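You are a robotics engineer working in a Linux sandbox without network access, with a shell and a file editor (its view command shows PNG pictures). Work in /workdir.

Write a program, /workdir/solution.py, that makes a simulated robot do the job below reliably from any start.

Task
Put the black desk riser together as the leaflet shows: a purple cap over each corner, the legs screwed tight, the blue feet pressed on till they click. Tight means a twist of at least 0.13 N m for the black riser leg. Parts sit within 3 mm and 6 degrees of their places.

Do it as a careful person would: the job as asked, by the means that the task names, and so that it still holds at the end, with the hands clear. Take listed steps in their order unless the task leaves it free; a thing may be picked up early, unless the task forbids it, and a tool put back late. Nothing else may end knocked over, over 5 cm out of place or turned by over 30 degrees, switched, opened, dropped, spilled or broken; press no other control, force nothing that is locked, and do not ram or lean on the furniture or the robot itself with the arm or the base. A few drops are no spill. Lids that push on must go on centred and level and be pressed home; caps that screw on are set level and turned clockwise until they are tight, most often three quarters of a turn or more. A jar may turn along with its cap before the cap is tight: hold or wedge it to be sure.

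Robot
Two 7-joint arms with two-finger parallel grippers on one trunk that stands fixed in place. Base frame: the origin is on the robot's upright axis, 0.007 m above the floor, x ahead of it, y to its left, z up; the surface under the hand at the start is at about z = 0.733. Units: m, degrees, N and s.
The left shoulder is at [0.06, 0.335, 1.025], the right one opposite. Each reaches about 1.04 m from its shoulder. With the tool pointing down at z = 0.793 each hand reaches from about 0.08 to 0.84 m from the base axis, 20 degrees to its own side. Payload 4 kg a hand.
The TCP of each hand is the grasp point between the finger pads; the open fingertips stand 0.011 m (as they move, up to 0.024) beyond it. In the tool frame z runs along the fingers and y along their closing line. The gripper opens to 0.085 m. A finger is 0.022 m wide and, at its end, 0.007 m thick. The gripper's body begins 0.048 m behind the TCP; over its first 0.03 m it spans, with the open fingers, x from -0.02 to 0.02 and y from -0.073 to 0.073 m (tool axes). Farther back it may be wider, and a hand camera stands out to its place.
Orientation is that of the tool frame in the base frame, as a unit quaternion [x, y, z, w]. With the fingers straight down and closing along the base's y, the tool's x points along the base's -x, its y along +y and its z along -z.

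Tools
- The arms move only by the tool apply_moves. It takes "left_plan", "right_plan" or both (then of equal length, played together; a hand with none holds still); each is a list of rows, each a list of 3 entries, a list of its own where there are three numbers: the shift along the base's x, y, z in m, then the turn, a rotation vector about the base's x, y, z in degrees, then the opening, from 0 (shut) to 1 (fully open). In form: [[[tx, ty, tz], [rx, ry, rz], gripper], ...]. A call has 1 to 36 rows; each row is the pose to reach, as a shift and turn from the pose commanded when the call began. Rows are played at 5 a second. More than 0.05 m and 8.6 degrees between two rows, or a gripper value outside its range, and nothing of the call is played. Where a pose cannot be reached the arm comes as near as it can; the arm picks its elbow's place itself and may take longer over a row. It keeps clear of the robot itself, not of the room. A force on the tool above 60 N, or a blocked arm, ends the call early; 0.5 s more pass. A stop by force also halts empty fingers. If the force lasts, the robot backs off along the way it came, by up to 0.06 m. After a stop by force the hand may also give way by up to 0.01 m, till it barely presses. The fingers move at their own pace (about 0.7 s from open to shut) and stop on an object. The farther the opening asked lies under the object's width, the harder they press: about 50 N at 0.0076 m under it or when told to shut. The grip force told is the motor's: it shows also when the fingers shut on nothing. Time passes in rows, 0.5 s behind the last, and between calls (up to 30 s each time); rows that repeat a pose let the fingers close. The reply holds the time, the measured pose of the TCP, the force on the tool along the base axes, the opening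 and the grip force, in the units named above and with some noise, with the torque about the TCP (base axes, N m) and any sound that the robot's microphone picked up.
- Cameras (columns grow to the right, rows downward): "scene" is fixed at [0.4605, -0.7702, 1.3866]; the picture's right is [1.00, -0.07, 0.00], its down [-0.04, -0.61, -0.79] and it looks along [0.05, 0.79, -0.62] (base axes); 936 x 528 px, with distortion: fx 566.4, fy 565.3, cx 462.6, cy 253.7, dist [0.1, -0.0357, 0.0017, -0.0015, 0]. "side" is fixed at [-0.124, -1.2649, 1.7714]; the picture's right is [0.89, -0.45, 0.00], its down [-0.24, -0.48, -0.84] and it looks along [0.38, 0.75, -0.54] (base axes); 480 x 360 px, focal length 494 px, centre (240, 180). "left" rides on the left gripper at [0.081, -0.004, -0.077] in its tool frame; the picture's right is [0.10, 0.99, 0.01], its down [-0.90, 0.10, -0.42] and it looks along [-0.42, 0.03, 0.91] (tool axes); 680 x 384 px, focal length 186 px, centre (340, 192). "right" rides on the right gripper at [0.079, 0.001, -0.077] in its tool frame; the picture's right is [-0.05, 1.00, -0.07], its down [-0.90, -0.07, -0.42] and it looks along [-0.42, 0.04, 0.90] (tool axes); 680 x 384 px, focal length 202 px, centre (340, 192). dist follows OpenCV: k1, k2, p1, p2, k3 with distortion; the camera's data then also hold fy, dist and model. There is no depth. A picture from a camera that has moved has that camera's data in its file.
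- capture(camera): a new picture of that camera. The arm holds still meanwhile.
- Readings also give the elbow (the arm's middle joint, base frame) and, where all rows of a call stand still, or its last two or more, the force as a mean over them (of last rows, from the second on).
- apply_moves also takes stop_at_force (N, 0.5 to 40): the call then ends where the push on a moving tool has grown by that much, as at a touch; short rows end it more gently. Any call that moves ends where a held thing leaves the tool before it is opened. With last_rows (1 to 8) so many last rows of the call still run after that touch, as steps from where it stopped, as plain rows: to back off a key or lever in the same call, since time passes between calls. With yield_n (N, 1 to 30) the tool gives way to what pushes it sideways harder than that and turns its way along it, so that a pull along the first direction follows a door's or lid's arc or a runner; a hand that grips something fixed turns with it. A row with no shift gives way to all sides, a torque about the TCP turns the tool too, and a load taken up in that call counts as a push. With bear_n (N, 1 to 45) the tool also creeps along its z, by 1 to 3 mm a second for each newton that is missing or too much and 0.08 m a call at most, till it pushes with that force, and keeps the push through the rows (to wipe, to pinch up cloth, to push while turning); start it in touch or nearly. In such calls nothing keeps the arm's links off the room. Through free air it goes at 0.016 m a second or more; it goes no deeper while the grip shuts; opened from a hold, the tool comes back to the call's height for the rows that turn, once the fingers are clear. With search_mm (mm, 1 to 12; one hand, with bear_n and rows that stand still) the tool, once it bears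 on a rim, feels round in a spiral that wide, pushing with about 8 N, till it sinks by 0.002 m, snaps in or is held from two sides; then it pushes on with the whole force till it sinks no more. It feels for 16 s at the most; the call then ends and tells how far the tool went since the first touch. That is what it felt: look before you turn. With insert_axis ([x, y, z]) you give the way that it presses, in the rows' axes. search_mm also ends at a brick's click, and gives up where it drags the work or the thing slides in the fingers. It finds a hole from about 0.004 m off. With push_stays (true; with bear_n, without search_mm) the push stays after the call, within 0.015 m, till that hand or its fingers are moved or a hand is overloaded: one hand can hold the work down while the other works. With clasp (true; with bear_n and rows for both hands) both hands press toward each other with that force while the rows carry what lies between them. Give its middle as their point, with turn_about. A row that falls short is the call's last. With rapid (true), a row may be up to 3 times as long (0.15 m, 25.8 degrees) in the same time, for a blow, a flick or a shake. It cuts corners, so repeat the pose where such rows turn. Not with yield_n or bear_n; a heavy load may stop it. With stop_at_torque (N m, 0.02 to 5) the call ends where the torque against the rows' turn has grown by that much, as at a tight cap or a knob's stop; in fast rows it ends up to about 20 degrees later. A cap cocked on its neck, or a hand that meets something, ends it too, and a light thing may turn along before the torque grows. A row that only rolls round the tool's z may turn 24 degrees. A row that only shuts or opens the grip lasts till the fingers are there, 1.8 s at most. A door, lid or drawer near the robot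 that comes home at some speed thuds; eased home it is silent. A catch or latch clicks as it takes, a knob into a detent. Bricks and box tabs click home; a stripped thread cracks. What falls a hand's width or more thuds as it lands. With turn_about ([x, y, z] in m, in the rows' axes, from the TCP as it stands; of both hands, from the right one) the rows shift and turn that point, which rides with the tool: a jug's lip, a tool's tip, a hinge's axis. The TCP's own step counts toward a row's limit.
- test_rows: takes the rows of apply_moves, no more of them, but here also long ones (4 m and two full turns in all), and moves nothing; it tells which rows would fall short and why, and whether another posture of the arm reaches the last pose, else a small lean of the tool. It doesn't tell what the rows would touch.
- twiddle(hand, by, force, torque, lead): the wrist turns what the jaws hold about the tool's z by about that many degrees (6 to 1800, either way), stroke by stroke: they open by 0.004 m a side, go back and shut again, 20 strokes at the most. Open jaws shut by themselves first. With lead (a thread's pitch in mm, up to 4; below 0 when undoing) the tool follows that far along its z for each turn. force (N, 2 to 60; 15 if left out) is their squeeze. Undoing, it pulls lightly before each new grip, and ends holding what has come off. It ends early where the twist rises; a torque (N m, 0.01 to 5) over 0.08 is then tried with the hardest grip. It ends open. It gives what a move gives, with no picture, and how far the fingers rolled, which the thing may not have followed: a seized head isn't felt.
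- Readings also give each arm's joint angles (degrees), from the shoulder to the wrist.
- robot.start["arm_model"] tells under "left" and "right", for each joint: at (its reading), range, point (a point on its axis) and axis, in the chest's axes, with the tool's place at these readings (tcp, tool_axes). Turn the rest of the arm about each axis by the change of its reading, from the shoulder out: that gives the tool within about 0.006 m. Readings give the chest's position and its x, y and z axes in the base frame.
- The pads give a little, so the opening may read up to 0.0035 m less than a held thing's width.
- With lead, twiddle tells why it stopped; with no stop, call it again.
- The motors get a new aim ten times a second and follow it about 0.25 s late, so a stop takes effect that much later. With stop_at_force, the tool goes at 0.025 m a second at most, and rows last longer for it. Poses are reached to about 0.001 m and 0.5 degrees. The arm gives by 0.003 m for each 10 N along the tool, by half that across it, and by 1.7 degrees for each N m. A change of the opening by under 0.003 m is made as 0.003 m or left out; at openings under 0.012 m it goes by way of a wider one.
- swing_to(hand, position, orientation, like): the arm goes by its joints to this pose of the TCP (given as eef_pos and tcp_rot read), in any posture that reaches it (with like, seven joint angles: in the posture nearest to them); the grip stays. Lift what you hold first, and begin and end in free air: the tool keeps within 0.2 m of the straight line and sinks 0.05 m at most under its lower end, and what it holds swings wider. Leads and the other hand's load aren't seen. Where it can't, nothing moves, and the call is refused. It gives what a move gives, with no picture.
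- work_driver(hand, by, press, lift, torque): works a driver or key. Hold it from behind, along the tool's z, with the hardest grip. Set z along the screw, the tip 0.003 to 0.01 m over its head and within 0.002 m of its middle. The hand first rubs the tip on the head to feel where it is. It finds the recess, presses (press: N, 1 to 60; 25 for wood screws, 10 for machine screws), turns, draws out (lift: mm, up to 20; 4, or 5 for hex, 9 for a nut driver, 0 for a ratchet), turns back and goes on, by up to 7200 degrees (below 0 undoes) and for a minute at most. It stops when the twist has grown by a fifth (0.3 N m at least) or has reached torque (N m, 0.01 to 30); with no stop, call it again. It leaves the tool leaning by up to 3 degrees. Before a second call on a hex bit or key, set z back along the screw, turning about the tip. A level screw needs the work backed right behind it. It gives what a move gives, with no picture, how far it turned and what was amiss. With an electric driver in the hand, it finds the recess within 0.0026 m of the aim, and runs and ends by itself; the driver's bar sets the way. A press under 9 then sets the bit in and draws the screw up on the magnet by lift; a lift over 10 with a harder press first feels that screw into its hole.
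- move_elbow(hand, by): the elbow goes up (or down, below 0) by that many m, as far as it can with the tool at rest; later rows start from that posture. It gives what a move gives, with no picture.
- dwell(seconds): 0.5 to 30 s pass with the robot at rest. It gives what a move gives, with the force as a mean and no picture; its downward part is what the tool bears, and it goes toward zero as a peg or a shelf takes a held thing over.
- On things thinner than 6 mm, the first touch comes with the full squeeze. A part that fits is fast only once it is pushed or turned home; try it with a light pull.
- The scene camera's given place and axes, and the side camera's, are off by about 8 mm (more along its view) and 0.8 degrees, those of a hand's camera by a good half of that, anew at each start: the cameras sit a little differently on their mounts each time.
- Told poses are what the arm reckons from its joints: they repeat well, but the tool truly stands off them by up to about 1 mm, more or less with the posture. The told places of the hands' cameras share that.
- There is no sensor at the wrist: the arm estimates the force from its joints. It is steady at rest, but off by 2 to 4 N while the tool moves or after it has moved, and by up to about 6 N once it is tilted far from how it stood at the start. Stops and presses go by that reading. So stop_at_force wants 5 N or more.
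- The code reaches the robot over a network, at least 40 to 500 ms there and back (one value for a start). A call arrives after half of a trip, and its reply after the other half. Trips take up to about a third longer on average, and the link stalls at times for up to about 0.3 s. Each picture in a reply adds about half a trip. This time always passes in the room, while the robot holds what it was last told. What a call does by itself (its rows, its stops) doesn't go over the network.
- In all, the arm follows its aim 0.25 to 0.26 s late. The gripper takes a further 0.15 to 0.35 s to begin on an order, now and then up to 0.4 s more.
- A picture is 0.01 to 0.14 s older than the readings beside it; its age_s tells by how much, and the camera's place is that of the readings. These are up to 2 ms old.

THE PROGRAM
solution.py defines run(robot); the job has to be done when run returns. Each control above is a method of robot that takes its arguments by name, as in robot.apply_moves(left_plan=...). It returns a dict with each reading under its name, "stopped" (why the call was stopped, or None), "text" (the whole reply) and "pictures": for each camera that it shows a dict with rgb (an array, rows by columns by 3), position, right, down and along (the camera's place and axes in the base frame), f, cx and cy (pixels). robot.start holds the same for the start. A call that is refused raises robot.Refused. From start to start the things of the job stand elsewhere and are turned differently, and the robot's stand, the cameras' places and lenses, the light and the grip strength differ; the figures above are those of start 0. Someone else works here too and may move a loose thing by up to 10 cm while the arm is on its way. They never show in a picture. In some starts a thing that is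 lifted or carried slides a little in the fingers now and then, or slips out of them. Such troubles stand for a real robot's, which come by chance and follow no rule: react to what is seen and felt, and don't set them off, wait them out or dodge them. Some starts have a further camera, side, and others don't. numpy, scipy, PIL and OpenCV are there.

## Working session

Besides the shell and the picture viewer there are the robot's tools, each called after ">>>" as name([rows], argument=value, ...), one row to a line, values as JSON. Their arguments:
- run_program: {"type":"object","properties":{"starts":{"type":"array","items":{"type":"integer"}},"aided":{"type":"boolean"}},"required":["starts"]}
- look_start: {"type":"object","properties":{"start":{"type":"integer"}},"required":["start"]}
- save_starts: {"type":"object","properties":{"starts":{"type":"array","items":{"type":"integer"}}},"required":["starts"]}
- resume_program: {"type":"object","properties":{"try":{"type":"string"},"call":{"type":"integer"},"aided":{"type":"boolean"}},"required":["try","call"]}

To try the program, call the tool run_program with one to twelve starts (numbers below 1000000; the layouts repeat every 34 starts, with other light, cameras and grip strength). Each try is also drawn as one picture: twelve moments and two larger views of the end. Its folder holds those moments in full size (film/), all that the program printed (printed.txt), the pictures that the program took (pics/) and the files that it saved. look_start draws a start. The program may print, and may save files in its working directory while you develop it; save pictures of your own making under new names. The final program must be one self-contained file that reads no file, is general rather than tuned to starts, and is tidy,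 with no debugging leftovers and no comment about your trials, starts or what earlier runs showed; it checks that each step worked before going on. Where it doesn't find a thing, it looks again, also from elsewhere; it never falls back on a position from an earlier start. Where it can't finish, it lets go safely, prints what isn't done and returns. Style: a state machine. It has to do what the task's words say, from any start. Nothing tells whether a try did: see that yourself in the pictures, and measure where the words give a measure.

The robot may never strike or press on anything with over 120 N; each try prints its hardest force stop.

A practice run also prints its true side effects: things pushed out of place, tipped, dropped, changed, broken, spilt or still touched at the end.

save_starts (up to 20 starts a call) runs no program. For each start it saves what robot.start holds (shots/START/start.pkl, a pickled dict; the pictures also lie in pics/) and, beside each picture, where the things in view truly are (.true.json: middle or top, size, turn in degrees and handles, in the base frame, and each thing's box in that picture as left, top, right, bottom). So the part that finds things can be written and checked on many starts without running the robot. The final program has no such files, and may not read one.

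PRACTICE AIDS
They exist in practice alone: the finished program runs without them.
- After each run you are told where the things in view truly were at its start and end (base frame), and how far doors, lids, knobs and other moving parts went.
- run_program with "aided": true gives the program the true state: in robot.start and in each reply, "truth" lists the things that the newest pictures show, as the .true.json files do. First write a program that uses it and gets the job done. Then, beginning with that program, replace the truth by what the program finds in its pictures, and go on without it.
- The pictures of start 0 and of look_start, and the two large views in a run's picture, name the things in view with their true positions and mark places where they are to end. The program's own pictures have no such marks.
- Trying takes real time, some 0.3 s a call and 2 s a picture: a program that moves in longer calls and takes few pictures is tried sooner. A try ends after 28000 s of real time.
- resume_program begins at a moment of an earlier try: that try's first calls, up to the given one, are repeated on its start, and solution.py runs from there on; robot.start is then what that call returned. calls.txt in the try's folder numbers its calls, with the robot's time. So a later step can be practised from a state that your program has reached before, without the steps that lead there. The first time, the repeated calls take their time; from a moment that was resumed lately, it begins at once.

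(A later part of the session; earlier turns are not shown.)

```bash
cd /workdir && cat src/a_geometry.py src/b_shapes.py src/d_arm.py
```

```text
"""Builds the desk riser upside down: four corner caps, then four legs, then four feet.

The hand cameras find everything by fitting the parts' outlines to their pictures. A planner
chooses the hand and the grasp, and a state machine (class Job) takes each part from where it
lies to its corner and checks every step by sight, touch or sound.
Units are metres, degrees and newtons; a pose is a 4 x 4 matrix in the base frame.
"""
import itertools
import re
from dataclasses import dataclass, field
from functools import cached_property

import cv2
import numpy as np
from scipy.spatial.transform import Rotation

# ------------------------------------------------------------------------------------ geometry

MM = 0.001
UP = np.array([0.0, 0.0, 1.0])
inv = np.linalg.inv
norm = np.linalg.norm


def pose(place=(0, 0, 0), turn=(0, 0, 0)):
    """The pose at a place, turned by a rotation vector or a rotation matrix."""
    result = np.eye(4)
    result[:3, 3] = place
    if np.ndim(turn) == 1:
        turn = Rotation.from_rotvec(turn, degrees=True).as_matrix()
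    result[:3, :3] = turn
    return result


def spin(angle):
    return pose(turn=(0, 0, angle))


def rise(height):
    return pose((0, 0, height))


def carry(frame, points):
    """Points given in a frame (or in each of a stack of frames), in the parent's axes."""
    return points @ np.swapaxes(frame[..., :3, :3], -1, -2) + frame[..., None, :3, 3]


def turn_between(first, second):
    """The rotation vector, in the parent's axes, that leads from one pose to another."""
    return Rotation.from_matrix(second[:3, :3] @ first[:3, :3].T).as_rotvec(degrees=True)


def swing_between(first, second):
    """The shortest rotation vector that leads from one direction to another."""
    axis = np.cross(first, second)
    return unit(axis) * np.degrees(np.arctan2(norm(axis), np.dot(first, second)))


def unit(vector):
    return vector / (norm(vector, axis=-1, keepdims=True) + 1e-12)


def wrap(angle):
    return (angle + 180) % 360 - 180


def heading(vector):
    return np.degrees(np.arctan2(vector[..., 1], vector[..., 0]))


def tilt(frame):
    """The angle between a frame's z and its parent's."""
    return np.degrees(np.arccos(np.clip(frame[..., 2, 2], -1, 1)))


def apart(first, second):
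    return norm(first[:3, 3] - second[:3, 3])


def circle(radius, count=32):
    angles = np.arange(count) * 2 * np.pi / count
    return radius * np.c_[np.cos(angles), np.sin(angles)]


def rectangle(x0, x1, y0, y1):
    return np.array([[x0, y0], [x1, y0], [x1, y1], [x0, y1]], float)


def prism(outline, *levels):
    """The corners of a convex solid: a flat outline repeated at some heights."""
    return np.vstack([np.c_[outline, np.full(len(outline), z)] for z in levels])


# -------------------------------------------------------------------------------------- shapes
# A shape is a list of layers, each a list of convex solids of one colour; later layers hide
# earlier ones. The kit is drawn here in mm at its nominal size; its true scale is measured.

CAP, LEG, FOOT = "cap", "leg", "foot"
TABLE_GUESS = 0.733
TOP_HALF = (150.0, 100.0)
TOP_THICKNESS = 12.0
STUDS = [(122.4, 72.3), (-122.4, 72.3), (-122.4, -72.3), (122.4, -72.3)]
STUD_HEIGHT = 11.2
PLATE, SKIRT, COLLAR = 3.0, 11.0, 17.0
LEG_LENGTH, FERRULE, FOOT_HEIGHT, FOOT_SOLE = 115.0, 11.0, 24.0, 4.6
RADIUS = {CAP: 13.7, LEG: 9.4, FOOT: 12.6}
HEIGHT = {CAP: COLLAR, LEG: LEG_LENGTH, FOOT: FOOT_HEIGHT}
SEAT = {CAP: 0.0, LEG: PLATE, FOOT: PLATE + LEG_LENGTH + FOOT_SOLE - FOOT_HEIGHT}

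TOP_SHAPE = [
    [prism(rectangle(-1, 1, -1, 1) * TOP_HALF, -TOP_THICKNESS, 0)],
    [prism(rectangle(-35.25, 35.25, -17.7, 17.7), 0.2)],
    [solid + (x, y, 0) for x, y in STUDS
     for solid in (prism(circle(8.1), 0, 0.5), prism(circle(2.3, 12), 0, STUD_HEIGHT))],
]

# Each part's z is its axis and points up once the part is mounted. The leg's shape leaves out
# the bright ferrule at its threaded end.
SHAPES = {
    CAP: [[prism([(31.6, 31.6), (-22, 31.6), (-22, -8), (-8, -22), (31.6, -22)], 0, PLATE),
           prism(rectangle(28.9, 31.6, -22, 31.6), -SKIRT, PLATE),
           prism(rectangle(-22, 31.6, 28.9, 31.6), -SKIRT, PLATE),
           prism(circle(RADIUS[CAP]), PLATE, COLLAR)]],
    LEG: [[prism(circle(RADIUS[LEG]), FERRULE, LEG_LENGTH)]],
    FOOT: [[np.vstack([prism(circle(RADIUS[FOOT]), 0, 22.7), prism(circle(8), FOOT_HEIGHT)])]],
}
FERRULE_SHAPE = [[prism(circle(RADIUS[LEG]), 0, FERRULE)]]
LEG_END_SHAPE = [[prism(circle(RADIUS[LEG]), LEG_LENGTH)]]


def placed(shape, frame):
    return [[carry(frame, solid) for solid in layer] for layer in shape]


def scaled(shape, factor):
    return [[solid * factor for solid in layer] for layer in shape]


def fingertip(width):
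    """How far the fingertips stand beyond the TCP at an opening."""
    return np.sqrt(0.05715 ** 2 - (width / 2 - 0.005) ** 2) - 0.0326


def finger_shape(width):
    """Both fingers with their links and the palm, in the tool frame."""
    tip, y = fingertip(width), width / 2
    pad = np.vstack([prism(rectangle(-0.011, 0.011, y, y + 0.0075), tip, tip - 0.038),
                     prism(rectangle(-0.008, 0.008, y, y + 0.016), tip - 0.012, tip - 0.038)])
    link = np.vstack([prism(rectangle(-0.014, 0.014, y, y + 0.022), tip - 0.036),
                      prism(rectangle(-0.02, 0.02, y, y + 0.034), tip - 0.044),
                      prism(rectangle(-0.02, 0.02, 0.005, 0.073), -0.075, -0.085)])
    palm = prism(rectangle(-0.02, 0.02, -0.04, 0.04), -0.052, -0.085)
    return [[palm] + [solid * (1, side, 1) for solid in (pad, link) for side in (1, -1)]]


# ---------------------------------------------------------------------------------------- arms

UPPER_ARM, FOREARM, HAND_LENGTH = 0.4207, 0.3144, 0.3095
ARM_GIVE = 1 / 880  # m per N of upward push, for each m between shoulder and hand
FULL_OPENING = 0.085
JAW_PLAY = 0.014  # how much wider than a part the fingers open round it
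FLIP = pose(turn=(180, 0, 0))


class Trouble(Exception):
    """A step did not go as planned."""


def tool_pose(place, yaw=0.0, lean=0.0):
    """The tool pointing down with its camera toward yaw; with lean, the fingers point there too."""
    return pose(place, (0, 0, yaw)) @ pose(turn=(0, -lean, 0)) @ FLIP


def steps_between(start, goal, step):
    """Evenly spaced poses on the straight way to a goal, each within one row of the last."""
    change = np.r_[goal[:3, 3] - start[:3, 3], turn_between(start, goal)]
    count = min(30, int(max(norm(change[:3]) / step, norm(change[3:]) / 8)) + 1)
    return [nudged(start, change * (index + 1) / count) for index in range(count)]


class Arm:
    """One arm with its gripper and camera."""

    def __init__(self, robot, name):
        start = robot.start
        self.robot, self.name, self.reply = robot, name, start
        self.shoulder = (np.array(start["chest position"])
                         + np.array(start["arm_model"][name]["point"][1]) @ start["chest axes"])
        self.side = np.sign(self.shoulder[1])
        self.home = tool_pose((0.25, 0.37 * self.side, 1.1))
        self.aim = self.pose
        self.opening = FULL_OPENING
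        self.squeeze = 0.0028  # how far under a leg's width the fingers shut to turn it
        self.clicked = False
        self.mount = Mount(inv(self.pose) @ camera_pose(start["pictures"][name]))

    def read(self, what):
        return np.array(self.reply[f"{self.name}_{what}"])

    @property
    def pose(self):
        return pose(self.read("eef_pos"), Rotation.from_quat(self.read("tcp_rot")).as_matrix())

    @property
    def at_home(self):
        return apart(self.pose, self.home) < 0.02

    @property
    def give(self):
        """How far the hand lags behind its aim for each newton that it pushes down."""
        return ARM_GIVE * norm((self.pose[:3, 3] - self.shoulder)[:2])

    def look(self):
        picture = self.robot.capture(camera=self.name)["pictures"][self.name]
        return View(picture, self.mount, self.read("width"))

    def to_wrist(self, tool):
        return tool[..., :3, 3] - HAND_LENGTH * tool[..., :3, 2] - self.shoulder

    def posture(self, tool):
        """With the elbow up: the shoulder-to-wrist span and the wrist's three joint angles."""
        reach, ahead = self.to_wrist(tool), tool[..., :3, 2]
        span = norm(reach, axis=-1)
        length = np.clip(span, 0.15, UPPER_ARM + FOREARM - 0.002)[..., None]
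        hinge = unit(np.cross(UP, reach))
        along = (FOREARM ** 2 - UPPER_ARM ** 2 + length ** 2) / (2 * length)
        forearm = unit(along * unit(reach)
                       - np.sqrt(FOREARM ** 2 - along ** 2) * np.cross(unit(reach), hinge))
        bend_axis = unit(np.cross(forearm, ahead))

        def angle(first, second, axis):
            return np.degrees(np.arctan2(np.sum(np.cross(first, second) * axis, -1),
                                         np.sum(first * second, -1)))

        return (span, angle(hinge, bend_axis, forearm), angle(forearm, ahead, bend_axis),
                angle(-tool[..., :3, 1], bend_axis, ahead))

    def strain(self, tool):
        """A cost that grows toward the arm's limits and is infinite beyond them."""
        span, swivel, bend, roll = self.posture(tool)
        load = np.stack([(span - 0.685) / 0.037, (0.31 - span) / 0.04, (np.abs(swivel) - 60) / 45,
                         (30 - bend) / 16, (bend - 100) / 13, (np.abs(roll) - 80) / 85])
        return np.where(load.max(0) > 1, np.inf, np.sum(np.maximum(load, 0) ** 2, 0))

    def within_reach(self, tool):
        """The pose itself, or the same with the wrist leaning in or out as far as it must."""
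        if np.isfinite(self.strain(tool)):
            return tool
        leans = np.arange(-60, 61, 1.5)
        turns = np.outer(leans, unit(np.cross(UP, tool[:3, 3] - self.shoulder)))
        tools = np.tile(tool, (len(leans), 1, 1))
        tools[:, :3, :3] = Rotation.from_rotvec(turns, degrees=True).as_matrix() @ tool[:3, :3]
        return tools[np.argmin(np.abs(leans) + 100 * np.isinf(self.strain(tools)))]

    def winding(self, tool):
        """A pose as place, swing from straight down and yaw, wound as the wrist joint allows."""
        swing = swing_between(-UP, tool[:3, 2])
        yaw = heading((pose(turn=-swing) @ tool)[:3, 0])
        wound = heading(self.to_wrist(tool)) + self.posture(tool)[3]
        return np.r_[tool[:3, 3], swing, wound + wrap(yaw - wound)]

    def route(self, start, goal):
        """Closely spaced poses from one pose to another."""
        first, last = self.winding(start), self.winding(goal)
        count = int(max(norm((last - first)[:3]) / 0.008, norm((last - first)[3:]) / 2)) + 1
        return [self.within_reach(pose(state[:3], state[3:6]) @ tool_pose((0, 0, 0), state[6]))
                for state in np.linspace(first, last, count + 1)]

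    def play(self, path, **options):
        """Plays poses as the rows of one call. Returns whether something stopped it."""
        rows = [[(tool[:3, 3] - self.aim[:3, 3]).tolist(), turn_between(self.aim, tool).tolist(),
                 float(np.clip(self.opening / FULL_OPENING, 0, 1))] for tool in path]
        self.reply = self.robot.apply_moves(**{self.name + "_plan": rows}, **options)
        stopped = bool(self.reply["stopped"])
        self.aim = self.pose if stopped or "out of reach" in self.reply["text"] else path[-1]
        self.clicked |= bool(re.search("heard:.*(snap|click)", self.reply["text"]))
        return stopped

    def right_elbow(self):
        """Raises the elbow if it has swung to the side, as it does when the hand turns."""
        across = self.side * unit(np.cross(UP, self.to_wrist(self.pose)))
        outward = (self.read("elbow") - self.shoulder) @ across
        if not -0.13 < outward < 0.06 or abs(self.read("joint angles")[2]) > 24:
            self.reply = self.robot.move_elbow(hand=self.name, by=0.3)
            self.aim = self.pose

    def follow(self, *routes):
        """Goes along some routes through free air, pausing at the end of each."""
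        rows = [self.aim]
        for route in routes:
            for tool, after in itertools.pairwise(route):
                if apart(rows[-1], after) > 0.04 or norm(turn_between(rows[-1], after)) > 8:
                    rows += steps_between(rows[-1], tool, 0.04)
            rows += steps_between(rows[-1], route[-1], 0.04) + route[-1:] * (len(route) > 2)
        batch = []
        for left, tool in zip(range(len(rows) - 2, -1, -1), rows[1:]):
            batch.append(tool)
            if left == 0 or len(batch) == 12 or norm(turn_between(self.aim, tool)) > 45:
                if self.play(batch):
                    raise Trouble(f"the {self.name} arm was {self.reply['stopped']}")
                self.right_elbow()
                batch = []
        if apart(self.pose, rows[-1]) > 0.015:
            raise Trouble(f"the {self.name} arm did not get where it should")

    def slide(self, goal, step=0.02, rest=0, **options):
        """Goes straight to a pose nearby. Returns whether something stopped it."""
        return self.play(steps_between(self.aim, goal, step) + [goal] * rest, **options)

    def shift(self, way, **options):
        return self.slide(pose(way) @ self.aim, **options)

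    def settle(self, goal):
        """Brings the measured pose, not just the commanded one, to a goal; a touch ends it."""
        for _ in range(3):
            there = apart(self.pose, goal) < 0.0003 and norm(turn_between(self.pose, goal)) < 0.25
            if there or self.slide(goal @ inv(self.pose) @ self.aim, 0.005, 1, stop_at_force=10):
                break

    def feel_round(self):
        """Rubs what the hand holds in a small spiral until it sinks."""
        self.play([self.aim], bear_n=9, search_mm=4, insert_axis=[0, 0, -1])
        self.aim = self.pose

    def push_down(self, force):
        """Pushes harder by about a force. Returns whether the arm gave up."""
        return self.shift(force * self.give * self.pushing_way(), step=0.003, rest=1)

    def bear_down(self, force):
        """Pushes with a force that takes more lag than plain rows allow."""
        self.play([self.aim] * 10, bear_n=force, insert_axis=self.pushing_way().tolist())
        self.aim = self.pose

    def pushing_way(self):
        """Where to aim so that a leaning hand pushes straight down and not also ahead."""
        return unit(-UP - 0.22 * self.pose[:3, 2] * (1, 1, 0))

    def relax(self):
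        """Stops pushing down."""
        self.shift((self.pose[2, 3] - self.aim[2, 3]) * UP)

    def grip(self, opening):
        self.opening = opening
        self.play([self.aim])

    def withdraw(self):
        """Lets go of whatever the fingers grip and lifts the hand off it."""
        if not self.at_home:
            self.slide(self.pose)
            if self.opening < self.read("width") - MM or self.read("grip_force") > 5:
                self.grip(self.read("width") + JAW_PLAY)
            self.shift(0.055 * UP)
            self.right_elbow()

    def swing_home(self):
        """Goes home by the joints, which also unwinds the wrist and rights the elbow."""
        self.reply = self.robot.swing_to(
            hand=self.name, position=self.home[:3, 3].tolist(),
            orientation=Rotation.from_matrix(self.home[:3, :3]).as_quat().tolist(),
            like=[0, -15, 0, 105, 0, 90, 0])
        self.aim = self.home
```

```bash
cd /workdir && cat src/c_vision.py src/e_world.py
```

```text
# -------------------------------------------------------------------------------------- vision

GAMMA = 2.2
EDGE_BIAS = 0.15  # pixels by which a whole outline may look too wide or too narrow
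NEAR = 3  # pixels
FINE = [NEAR, 2, 1.5, 1.5]  # how far edges are sought in the rounds of a close fit
STREAK = "streak"  # black and darker than both its sides, as a leg is even before the black top


def camera_pose(picture):
    axes = np.array([picture["right"], picture["down"], picture["along"]]).T
    return pose(picture["position"], Rotation.from_matrix(axes).as_matrix())


def sample(image, pixels, method=cv2.INTER_LINEAR):
    """The image's values at a two-dimensional array of pixels."""
    pixels = np.clip(pixels, -5000, 5000).astype(np.float32)
    return cv2.remap(image, pixels[..., 0], pixels[..., 1], method,
                     borderMode=cv2.BORDER_REPLICATE)


@dataclass
class Mount:
    """A hand camera's told pose in the tool frame, and its true pose relative to that."""
    told: np.ndarray
    error: np.ndarray = field(default_factory=pose)


class View:
    """One picture from a hand camera."""

    def __init__(self, picture, mount, width):
        self.rgb = np.asarray(picture["rgb"], np.float32)
        self.focal = picture["f"]
        self.centre = np.array([picture["cx"], picture["cy"]]) - 0.5
        self.told = camera_pose(picture)
        self.tool = self.told @ inv(mount.told)
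        self.mount = mount
        self.width = width

    @property
    def camera(self):
        return self.told @ self.mount.error

    def project(self, points, camera=None):
        local = carry(inv(self.camera if camera is None else camera), points)
        return self.centre + self.focal * local[..., :2] / np.maximum(local[..., 2:], 0.005)

    def paint(self, shape, grow=0):
        """The pixels that a shape in the base frame covers."""
        mask = np.zeros(self.rgb.shape[:2], np.uint8)
        for solid in itertools.chain(*shape):
            corners = np.clip(self.project(solid), -3000, 3000)
            cv2.fillConvexPoly(mask, cv2.convexHull(np.int32(corners * 8)), 1, shift=3)
        return cv2.dilate(mask, np.ones((2 * grow + 1,) * 2, np.uint8)) > 0

    @cached_property
    def blind(self):
        """The pixels that tell nothing of the room: the fingers and the picture's rim."""
        mask = self.paint(placed(finger_shape(self.width), self.tool), grow=3)
        mask[:3] = mask[-3:] = mask[:, :3] = mask[:, -3:] = True
        return mask

    def shows(self, pixels, hidden=None):
        hidden = self.blind if hidden is None else hidden
        index = np.clip(np.rint(pixels), 0, np.array(hidden.shape[::-1]) - 1).astype(int)
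        return ~hidden[index[..., 1], index[..., 0]]

    @cached_property
    def light(self):
        return (self.rgb / 255) ** GAMMA

    @cached_property
    def brightness(self):
        return np.log(cv2.GaussianBlur(self.rgb.mean(2), (0, 0), 0.7) + 6)

    @cached_property
    def chroma(self):
        """Log red and log blue over green, counted from those of the grey fingers."""
        logs = np.log(cv2.GaussianBlur(self.rgb, (0, 0), 0.9) + 6)
        chroma = logs[..., ::2] - logs[..., 1:2]
        fingers = self.blind & (self.brightness <= np.median(self.brightness[self.blind]))
        return chroma - np.median(chroma[fingers], axis=0)

    @cached_property
    def colour(self):
        """For each kind of part, how well each pixel has its colour, from 0 to 1."""
        red, blue = self.chroma[..., 0], self.chroma[..., 1]
        purple = np.clip(0.5 + (red - 0.06 * blue) / 0.08, 0, 1)
        dark = np.float32(np.percentile(self.brightness, 80)) - self.brightness
        black = np.clip((dark - 0.45) / 0.4, 0, 1) * np.clip((0.4 - blue) / 0.2, 0, 1)
        matt = cv2.morphologyEx(self.brightness, cv2.MORPH_OPEN, np.ones((15, 15)))
        groove = cv2.morphologyEx(matt, cv2.MORPH_BLACKHAT, np.ones((31, 31)))
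        return {CAP: purple * np.clip((blue - 0.18) / 0.2, 0, 1),
                FOOT: (1 - purple) * np.clip((blue - 0.25) / 0.2, 0, 1),
                LEG: black, STREAK: black * np.clip((groove - 0.06) / 0.2, 0, 1)}

    def outline(self, shape, frame, camera, hidden):
        """Points on the visible outlines of a shape (its own axes) and their pixel normals."""
        solids = [(rank, solid) for rank, layer in enumerate(shape) for solid in layer]
        local = inv(frame) @ camera
        hulls = [Hull(solid, self.project(solid, local)) for _, solid in solids]
        found = [hull.walk() for hull in hulls]
        owner = np.concatenate([np.full(len(f[0]), i) for i, f in enumerate(found)])
        points, normals = (np.vstack(column) for column in zip(*found))
        pixels = self.project(points, local)
        ranks = np.array([rank for rank, _ in solids])
        keep = self.shows(pixels, hidden)
        for i, hull in enumerate(hulls):
            tested = keep & (owner != i) & (ranks[owner] <= ranks[i])
            keep[tested] = hull.distance(pixels[tested] + 0.7 * normals[tested]) > 0
        return points[keep], normals[keep]

    def edges(self, pixels, normals, reach, kind=None):
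        """How far along each normal the edge lies, and how clear it is, from 0 to 1.

        With a kind, a far edge is where that kind's colour ends, and a near one is any sharp
        edge with that colour on its inner side.
        """
        steps = np.arange(-reach - 1, reach + 1.01, 0.5)
        sideways = (normals[:, ::-1] * (1, -1))[:, None]

        def profile(image, inset=0.0):
            lines = pixels[:, None] + (steps[:, None] - inset) * normals[:, None]
            return sum(sample(image, lines + k * sideways, cv2.INTER_CUBIC) for k in (-1, 0, 1)) / 3

        if kind and reach > NEAR:
            colour = profile(self.colour[kind])
            slope = (colour[:, :-2] - colour[:, 2:]) / 0.25
        else:
            light = profile(self.light)
            level = np.maximum(light.mean((1, 2)), 0.002) ** (1 - 1 / GAMMA)
            slope = norm(light[:, :-2] - light[:, 2:], axis=2) / (0.06 * GAMMA * level[:, None])
            if kind:
                slope *= np.clip(4 * profile(self.colour[kind], 2)[:, 1:-1], 0, 1)
        peak = np.argmax(slope[:, 1:-1] * np.exp(-0.5 * (steps[2:-2] / reach) ** 2), axis=1) + 1
        before, at, after = (slope[np.arange(len(peak)), peak + k] for k in (-1, 0, 1))
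        fraction = 0.5 * (before - after) / np.minimum(before - 2 * at + after, -1e-4)
        return steps[peak + 1] + 0.5 * np.clip(fraction, -1, 1), np.clip(at, 0, 1) ** 2


class Hull:
    """The outline of one convex solid in a picture."""

    def __init__(self, solid, pixels):
        order = cv2.convexHull(np.float32(pixels), returnPoints=False).ravel()
        self.corners, self.pixels = solid[order], pixels[order]
        sides = np.roll(self.pixels, -1, 0) - self.pixels
        self.lengths = np.minimum(norm(sides, axis=1), 700) + 1e-9
        self.normals = unit(sides[:, ::-1] * (1, -1))
        if np.sum((self.pixels - self.pixels.mean(0)) * self.normals) < 0:
            self.normals = -self.normals

    def walk(self):
        ends = np.cumsum(self.lengths)
        stations = np.arange(1.0, ends[-1], max(2.0, ends[-1] / 300))
        side = np.searchsorted(ends, stations)
        left = ((ends[side] - stations) / self.lengths[side])[:, None]
        points = self.corners[side] * left + np.roll(self.corners, -1, 0)[side] * (1 - left)
        return points, self.normals[side]

    def distance(self, pixels):
        """How far some pixels lie outside; negative for those inside."""
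        return np.max(pixels @ self.normals.T - np.sum(self.pixels * self.normals, 1), axis=-1)


def adjust(views, shape, model, spread, reaches, kind=None, covers=None):
    """Moves a shape's outlines onto the pictures' edges by robust least squares.

    model(x, view) gives the shape's frame and the camera's pose for the unknowns x, which begin
    at zero and are expected within their spread. covers(view) gives a shape that hides this one.
    Returns x and the share of the visible outline that lies on an edge.
    """
    spread = np.asarray(spread, float)
    nudges = np.diag(spread)[spread > 0]
    hidden = [view.blind | view.paint(covers(view), 2) if covers else view.blind for view in views]
    free, share = np.zeros(len(nudges)), 0.0
    for reach in reaches:
        x, rows = free @ nudges, []
        for view, mask in zip(views, hidden):
            points, normals = view.outline(shape, *model(x, view), mask)
            if len(points) == 0:
                continue
            pixels, *moved = [view.project(carry(frame, points), camera) for frame, camera in
                              (model(x + 1e-3 * nudge, view) for nudge in [0, *nudges])]
            slopes = [np.sum((other - pixels) * normals, 1) / 1e-3 for other in moved]
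            slopes.append(np.full(len(points), 1.0 if kind and reach > NEAR else EDGE_BIAS))
            rows.append(np.column_stack([*view.edges(pixels, normals, reach, kind), *slopes]))
        if sum(map(len, rows)) < 12:
            return x, 0.0
        rows = np.vstack(rows)
        offsets, clarity, slopes = rows[:, 0], rows[:, 1], rows[:, 2:]
        misses = offsets
        for tolerance in reach * np.array([1, 0.6, 0.4, 0.3, 0.3]):
            weighted = slopes.T * clarity / (1 + (misses / tolerance) ** 2) ** 2
            step = np.linalg.solve(weighted @ slopes + np.eye(len(free) + 1),
                                   weighted @ offsets - np.r_[free, 0])
            misses = offsets - slopes @ step
        free = free + step[:-1]
        share = np.mean(np.exp(-misses ** 2) * (clarity > 0.05))
    return free @ nudges, share


def nudged(frame, x):
    """A pose shifted by x[:3] and turned about its own origin by x[3:6], in the parent's axes."""
    return pose(frame[:3, 3] + x[:3], pose(turn=x[3:6])[:3, :3] @ frame[:3, :3])


def fit_pose(views, shape, guess, spread, reaches, kind=None, covers=None):
    """The pose near a guess that suits the pictures best, and the share of outline on edges."""
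    x, share = adjust(views, shape, lambda x, view: (nudged(guess, x), view.camera),
                      spread, reaches, kind, covers)
    return nudged(guess, x), share


def floor_grid(step, height):
    """A level grid of points over all that the arms can reach."""
    x, y = np.meshgrid(np.arange(0.1, 1.1, step), np.arange(-0.85, 0.85, step), indexing="ij")
    return np.stack([x, y, np.full_like(x, height)], -1)


def spot_top(view):
    """The likeliest pose of the top in one picture: a dark slab with a white label on it."""
    grid = floor_grid(0.006, TABLE_GUESS + TOP_THICKNESS * MM)
    pixels = view.project(grid)
    seen = np.float32(view.shows(pixels))
    light = sample(view.brightness, pixels)
    x, y = np.meshgrid(*[np.arange(-36, 37) * 6.0] * 2, indexing="ij")

    def mean(image, region):
        kernel = np.float32(region) / region.sum()
        cover = cv2.filter2D(seen, -1, kernel, borderType=cv2.BORDER_CONSTANT)
        total = cv2.filter2D(image * seen, -1, kernel, borderType=cv2.BORDER_CONSTANT)
        return np.where(cover > 0.5, total / np.maximum(cover, 0.5), np.nan)

    options = []
    for angle in range(-180, 0, 6):
        cos, sin = np.cos(np.radians(angle)), np.sin(np.radians(angle))
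        along, across = np.abs(x * cos + y * sin), np.abs(y * cos - x * sin)
        out = np.maximum(along - TOP_HALF[0], across - TOP_HALF[1])
        slab = (out < -12) & ((along > 48) | (across > 30))
        dark = mean(light, slab)
        rough = np.sqrt(np.abs(mean(light ** 2, slab) - dark ** 2))
        label = mean(light, (along < 30) & (across < 15)) - dark
        around = mean(light, (out > 12) & (out < 30)) - dark
        score = np.nan_to_num(np.minimum(label, around) + 0.3 * (label + around) - rough, nan=-9)
        options.append((score.max(), pose(grid.reshape(-1, 3)[score.argmax()], (0, 0, angle))))
    return max(options, key=lambda option: option[0])[1]


def fit_top(views, guess, size, reaches):
    """Fits the top's pose, the kit's size (m per nominal mm) and the cameras' mounts together.

    Returns the pose, the size, each mount with its error and the share of outline on edges.
    """
    mounts = list({id(view.mount): view.mount for view in views}.values())

    def error(x, mount):
        first = 7 + 6 * [other is mount for other in mounts].index(True)
        return mount.error @ pose(x[first:first + 3], x[first + 3:first + 6])

    def model(x, view):
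        stretch = np.diag([size * (1 + x[6])] * 3 + [1])
        return nudged(guess, x) @ stretch, view.told @ error(x, view.mount)

    spread = [0.02, 0.02, 0.005, 0, 0, 5, 0.05] + ([0.002] * 3 + [0.2] * 3) * len(mounts)
    x, share = adjust(views, TOP_SHAPE, model, spread, reaches)
    return nudged(guess, x), size * (1 + x[6]), [(m, error(x, m)) for m in mounts], share


# --------------------------------------------------------------------------------- the workplace

LEAFLET_WIDTH, LEAFLET_HEIGHT, LEAFLET_LEAN = 0.42, 0.305, 30
LOW, TALL = [0.018], [0.025, 0.05, 0.075, 0.1]  # heights over the table that a part fills


@dataclass(eq=False)
class Part:
    """A loose part."""
    kind: str
    pose: np.ndarray
    quality: float = 1.0
    sightings: int = 0  # how often in a row a close look has found it at this pose
    failures: int = 0
    blocked: list = field(default_factory=list)  # the closing lines of grips that failed
    shoves: list = field(default_factory=list)  # the ways in which it has been pushed


def lies(frame):
    return 45 < tilt(frame) < 135


def peaks(score, grid, least, spacing, count):
    """The places in a grid where a score is highest, some way apart."""
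    score, found = score.copy(), []
    while len(found) < count and score.max() > least:
        found.append(grid[np.unravel_index(score.argmax(), score.shape)])
        score[norm(grid - found[-1], axis=-1) < spacing] = 0
    return found


class World:
    """What is known of the top, the parts and the leaflet."""

    def __init__(self, top, size):
        self.top, self.size = top, size
        self.table = top[2, 3] - TOP_THICKNESS * size
        self.shapes = {kind: scaled(shape, size) for kind, shape in SHAPES.items()}
        self.mounted = [[] for _ in STUDS]
        self.loose = []
        self.leaflet = None

    def seat(self, corner, kind, top=None):
        """The pose of a part that is mounted at a corner."""
        place = np.r_[STUDS[corner], SEAT[kind]] * self.size
        return (self.top if top is None else top) @ pose(place, (0, 0, 90 * corner))

    def riser_shape(self):
        """The top with all that is mounted on it, in its own axes."""
        shape = scaled(TOP_SHAPE, self.size)
        for kind in (CAP, LEG, FOOT):
            for corner, kinds in enumerate(self.mounted):
                if kind in kinds:
                    shape += placed(self.shapes[kind], self.seat(corner, kind, pose()))
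        return shape

    def track_top(self, view, cover):
        """Follows the top, which may have been pushed or turned, if enough of it is in view."""
        shape, old = self.riser_shape(), self.top
        hidden = view.blind | view.paint(cover, 2)

        def in_view(top):
            return len(view.outline(shape, top, view.camera, hidden)[0])

        def fit(guess, shift, turn, reaches):
            return fit_pose([view], shape, guess, [shift, shift, 0.0003, 0, 0, turn], reaches,
                            covers=lambda _: cover)

        def guesses():
            pivot = min((self.seat(corner, CAP) for corner in range(len(STUDS))),
                        key=lambda seat: apart(seat, view.tool))
            for angle in (0, -4, 4, -9, 9, -15, 15):
                yield pivot @ spin(angle) @ inv(pivot) @ old
            spotted = spot_top(view)
            spotted[2, 3] = old[2, 3]
            yield spotted @ spin(180 * (spotted[:3, 0] @ old[:3, 0] < 0))

        if in_view(old) < 150:
            return
        top, share = fit(old, 0.004, 2, FINE)
        for guess in guesses():
            if share > 0.68:
                break
            other, other_share = fit(guess, 0.02, 6, [24, 16, 12, 8, 5, *FINE])
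            if other_share > max(share + 0.05, 0.6) and in_view(other) > 200:
                top, share = other, other_share
        if share < 0.52:
            raise Trouble("the top is not where it was")
        top[2, 3] = (top[2, 3] + old[2, 3]) / 2
        self.top = top

    def middle(self, kind, frame):
        """The middle of a part's bulk."""
        inside = (4.8, 4.8, 0) if kind == CAP else (0, 0, HEIGHT[kind] / 2)
        return (frame @ pose(np.array(inside) * self.size))[:3, 3]

    def sunk(self, leg):
        """How far a lying leg's middle is too low for the top or the table under it."""
        middle = self.middle(LEG, leg)
        over_top = np.all(np.abs((inv(self.top) @ pose(middle))[:2, 3]) / self.size < TOP_HALF)
        ground = self.top[2, 3] if over_top else self.table
        return max(0, ground + RADIUS[LEG] * self.size - middle[2])

    def find_leaflet(self, views):
        """Finds the leaning sheet behind the top as the plane on which the pictures agree."""
        step = 0.006
        x, z = np.meshgrid(np.arange(-0.4, 0.4, step), np.arange(0.03, 0.25, step))
        sheet, options = np.stack([x, 0 * x, z], -1), []
        foot_of_top = self.top @ rise(-TOP_THICKNESS * self.size)
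        soft = [cv2.GaussianBlur(view.brightness, (0, 0), 1.5) for view in views]
        for angle, gap in itertools.product(range(-36, 37, 3), np.arange(0.11, 0.31, 0.007)):
            frame = foot_of_top @ spin(angle) @ pose((0, gap, 0), (-LEAFLET_LEAN, 0, 0))
            prints = []
            for view, image in zip(views, soft):
                pixels = view.project(sheet, inv(frame) @ view.camera)
                patch = sample(image, pixels)
                detail = np.clip(patch - cv2.blur(patch, (7, 7)), -0.15, 0.15)
                prints.append(detail * view.shows(pixels))
            accord = (np.sum(prints, 0) ** 2 - np.sum(np.square(prints), 0)).sum(0)
            total = np.convolve(accord, np.hanning(LEAFLET_WIDTH // step) ** 0.2, "same")
            options.append((total.max(), frame @ pose((x[0, total.argmax()], 0, 0))))
        self.leaflet = max(options, key=lambda option: option[0])[1]

    def leaflet_points(self, step):
        x, z = np.meshgrid(np.linspace(-0.52, 0.52, int(LEAFLET_WIDTH / step) + 2) * LEAFLET_WIDTH,
                           np.linspace(0, LEAFLET_HEIGHT, int(LEAFLET_HEIGHT / step) + 2))
        return carry(self.leaflet, np.c_[x.ravel(), 0 * x.ravel(), z.ravel()])

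    def standing_legs(self):
        legs = [part.pose for part in self.loose if part.kind == LEG and not lies(part.pose)]
        return legs + [self.seat(c, LEG) for c, kinds in enumerate(self.mounted) if LEG in kinds]

    def leg_shapes(self, legs):
        return [layer for leg in legs for layer in placed(self.shapes[LEG], leg)]

    def votes(self, views, kind, grid, heights):
        """How well the pictures agree that a kind's colour fills the space over each place."""
        total = count = 0
        for view in views:
            colour, hidden = view.colour[kind], view.blind
            if kind == LEG:
                slab = view.paint(placed(scaled(TOP_SHAPE, self.size), self.top), 1)
                colour = np.where(slab, view.colour[STREAK], colour)
                hidden = hidden | view.paint(self.leg_shapes(self.standing_legs()), 1)
            for height in heights:
                pixels = view.project(grid + height * UP)
                seen = view.shows(pixels, hidden)
                total, count = total + sample(colour, pixels) * seen, count + seen
        return np.float32(total / np.maximum(count, 2 * len(heights)))

    def find_parts(self, views, kind, heights):
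        """The loose parts of a kind that fill some heights over the table, the clearest first."""
        grid = floor_grid(0.004, self.table)
        score = self.votes(views, kind, grid, heights)
        score = (cv2.GaussianBlur(score, (0, 0), 3 if kind == CAP else 1.5)
                 - cv2.GaussianBlur(score, (0, 0), 15 if kind == CAP else 7))
        if kind == LEG and heights == LOW:
            bars = [cv2.line(np.zeros((25, 25)), *np.int32(np.rint([12 + end, 12 - end])), 1)
                    for end in circle(12, 36)[:18]]
            score = np.max([cv2.filter2D(score, -1, bar / bar.sum()) for bar in bars], axis=0)
        along, behind, _ = np.moveaxis(carry(inv(self.leaflet), grid), -1, 0)
        score[(behind > 0.02) & (np.abs(along) < LEAFLET_WIDTH / 2 - 0.02)] = 0
        for corner, kinds in enumerate(self.mounted):
            if kind in kinds:
                offset = grid - self.middle(kind, self.seat(corner, kind))
                score[norm(offset[..., :2], axis=-1) < (0.04 if kind == CAP else 0.02)] = 0
        places = peaks(score, grid, 0.2, 0.045 if kind == CAP else 0.022, 12)
        found = [self.recognise(views, kind, place + np.mean(heights) * UP) for place in places]
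        parts = []
        for part in sorted(found, key=lambda part: -part.quality):
            middle = self.middle(kind, part.pose)
            if all(norm((middle - self.middle(kind, other.pose))[:2]) > 0.016 for other in parts):
                parts.append(part)
        return parts

    def postures(self, kind, middle):
        """The ways in which a part may rest with its middle at a place."""
        lying = [spin(yaw) @ pose(turn=(0, -90, 0)) for yaw in range(0, 180, 15)]
        turns = {CAP: [spin(yaw) for yaw in range(0, 360, 30)],
                 LEG: lying if middle[2] < self.table + 0.04 else [pose()],
                 FOOT: [pose()] + lying[::2]}[kind]
        return [pose(middle - self.middle(kind, turn)) @ turn for turn in turns]

    def shine(self, views, frame):
        """How much brighter a leg's supposed ferrule is along its middle than on its flanks."""
        arc = prism(np.roll(circle(RADIUS[LEG]), 5, axis=0)[:11], 3, 5, 7) * self.size
        gains = []
        for view in views:
            facing = frame @ spin(heading((inv(frame) @ view.camera)[:3, 3]))
            pixels = view.project(carry(facing, arc))
            if view.shows(pixels).all():
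                profile = sample(view.brightness, pixels.reshape(3, -1, 2)).mean(0)
                gains.append(profile.max() - profile[[0, -1]].max())
        return np.median(gains or 0.15)

    def refine(self, views, kind, guess, rough=True):
        """The resting part whose pose near a guess suits the pictures best."""
        shape = self.shapes[kind]
        ferrule = scaled(FERRULE_SHAPE, self.size) if kind == LEG and lies(guess) else []
        turn = [8, 8, 8] if kind == CAP or ferrule else [1, 1, 8] if lies(guess) else [0, 0, 0]

        def covers(view):
            camera = view.camera
            return self.leg_shapes(leg for leg in self.standing_legs() if apart(leg, guess) > 0.018
                                   and (ferrule or apart(leg, camera) < apart(guess, camera)))

        if ferrule:
            guess = rise(self.sunk(guess)) @ guess
        if rough and ferrule:
            spread = [0.01, 0.01, 0, 0, 0, 8]
            guess, _ = fit_pose(views, shape, guess, spread, [10, 8, 5, 4], STREAK, covers)
        elif rough:
            spread = [0.01, 0.01, 0.003, 0, 0, turn[2]]
            guess, _ = fit_pose(views, shape, guess, spread, [10, 8, 5], kind, covers)
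            guess, _ = fit_pose(views, shape, guess, [0.004] * 3 + turn, [5, 4, 3], kind, covers)
        found, share = fit_pose(views, ferrule + shape, guess, [0.003] * 3 + turn, FINE,
                                covers=covers)
        inside = np.concatenate([
            view.colour[kind][view.paint(placed(shape, found)) & ~view.blind
                              & ~view.paint(covers(view))] for view in views])
        coloured = inside.sum() / (len(inside) + 2)
        if ferrule:
            share *= np.prod(np.clip([0.6 + 1.3 * self.shine(views, found), coloured / 0.85,
                                      1.1 - self.sunk(found) / 0.03], 0, 1))
        return Part(kind, found, share * min(1, coloured / 0.5))

    def recognise(self, views, kind, middle):
        """The part that suits the pictures best among all that may rest at a place."""
        views = [view for view in views if view.shows(view.project(middle[None]))[0]]
        views = sorted(views, key=lambda view: norm((view.camera[:3, 3] - middle) * (2, 2, 1)))[:4]
        if len(views) < 2:
            return Part(kind, pose(middle), 0)

        def best(guesses, rough):
            return max((self.refine(views, kind, guess, rough) for guess in guesses),
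                       key=lambda part: part.quality)

        part = best(self.postures(kind, middle), True)
        if kind == CAP and 0.35 < part.quality < 0.8:  # it may lean steeply on a peg or an edge
            middle = self.middle(kind, part.pose)
            leans = [pose(middle, (*lean, 0)) @ pose(-middle) for lean in circle(27, 6)]
            part = best([part.pose] + [lean @ posture for lean in leans
                                       for posture in self.postures(kind, middle)], True)
        if kind == LEG and lies(part.pose):  # its long sides also fit its highlight or slide along

            def slid(leg, shifts):
                return [end @ rise(MM * shift) for shift in shifts
                        for end in (leg, self.reversed(LEG, leg))]

            part = best(slid(part.pose, (-16, -8, 0, 8, 16)), False)
            across = unit(np.cross(UP, part.pose[:3, 2]))
            part = best([pose(MM * (aside * across + up * UP)) @ part.pose
                         for aside in range(-10, 11, 5) for up in (-6, 0, 6)], False)
            part = best(slid(part.pose, range(-25, 26, 5)), False)
        return part

    def fit_held(self, view, kind, expected):
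        """A gripped part's pose in the tool frame; it may have slid or swivelled in the pads."""
        shape, pinch = self.shapes[kind], rise(0.015)
        slid = [pose((x, 0, z)) @ expected for x, z in circle(0.002, 6)]
        if kind == LEG:
            shape = shape + scaled(LEG_END_SHAPE, self.size)
            slid += [expected @ rise(-MM * way) for way in range(4, 32, 3)]

        def fit(guess, slide, swivel, reaches):
            def moved(x):
                return pinch @ pose(x[:3], x[3:]) @ inv(pinch) @ guess

            x, share = adjust([view], shape, lambda x, _: (view.tool @ moved(x), view.camera),
                              [slide, 0.0007, slide, 0.5, swivel, 0.5], reaches, kind)
            return moved(x), share - min(25 * apart(moved(x) @ grip, expected @ grip), 0.13)

        grip = inv(expected) @ pinch
        rough, _ = fit(expected, 0.001, 2, [16, 12, 8, 5])
        fits = [fit(expected, 0.0005, 0.5, FINE), fit(rough, 0.0005, 1, FINE)]
        fits += [fit(guess, 0.0007, 0.5, FINE) for guess in slid]
        best = max(fits, key=lambda fit: fit[1])
        return best if best[1] > fits[0][1] + 0.05 else fits[0]

    def reversed(self, kind, frame):
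        """The pose of a leg or foot that has the same outline with its ends exchanged."""
        length = HEIGHT[kind] + (FERRULE if kind == LEG else -1)
        return frame @ pose((0, 0, length * self.size), (180, 0, 0))

    def hollowness(self, views, frame):
        """How much darker a foot's supposed mouth looks than the foot, or None if it is unseen."""
        mouth = [[carry(frame, prism(circle(9), 0) * self.size)]]
        depths = []
        for view in views:
            disc = view.paint(mouth) & ~view.blind
            if unit(frame[:3, 3] - view.camera[:3, 3]) @ frame[:3, 2] > 0.3 and disc.sum() > 20:
                whole = view.paint(placed(self.shapes[FOOT], frame)) & (view.colour[FOOT] > 0.5)
                depths.append(np.percentile(view.brightness[whole | disc], 80)
                              - np.percentile(view.brightness[disc], 25))
        return np.mean(depths) if depths else None

    def right_way_round(self, views, part):
        """A foot's pose with its mouth where the pictures show it."""
        if part.kind != FOOT:
            return part.pose
        options = [part.pose, self.reversed(part.kind, part.pose)]
        doubt = 1.0 if lies(part.pose) else 0.3
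        evidence = [self.hollowness(views, option) for option in options]
        return options[np.argmax([doubt if e is None else e for e in evidence])]

    def part_points(self, kind):
        """Points all over a part, in its own axes."""
        radius, height = RADIUS[kind], HEIGHT[kind]
        points = prism(circle(radius, 10), *np.linspace(0, height, int(height / 9) + 2))
        if kind == CAP:
            side = np.linspace(-22, 31.6, 7)
            points = np.vstack([points, prism(list(itertools.product(side, side)), PLATE, -SKIRT)])
        return points * self.size

    def obstacles(self, ignored=None):
        """Points on all that the hand must keep off, but for the part at an ignored pose."""
        face = list(itertools.product(np.linspace(-1, 1, 25), np.linspace(-1, 1, 17)))
        top = np.vstack([prism(np.array(face) * TOP_HALF, 0), prism(STUDS, STUD_HEIGHT)])
        things = [(part.kind, part.pose) for part in self.loose]
        things += [(kind, self.seat(c, kind)) for c, kinds in enumerate(self.mounted)
                   for kind in kinds]
        return np.vstack([carry(self.top, top * self.size), self.leaflet_points(0.02)]
                         + [carry(frame, self.part_points(kind)) for kind, frame in things
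                            if ignored is None or apart(frame, ignored) > MM])
```

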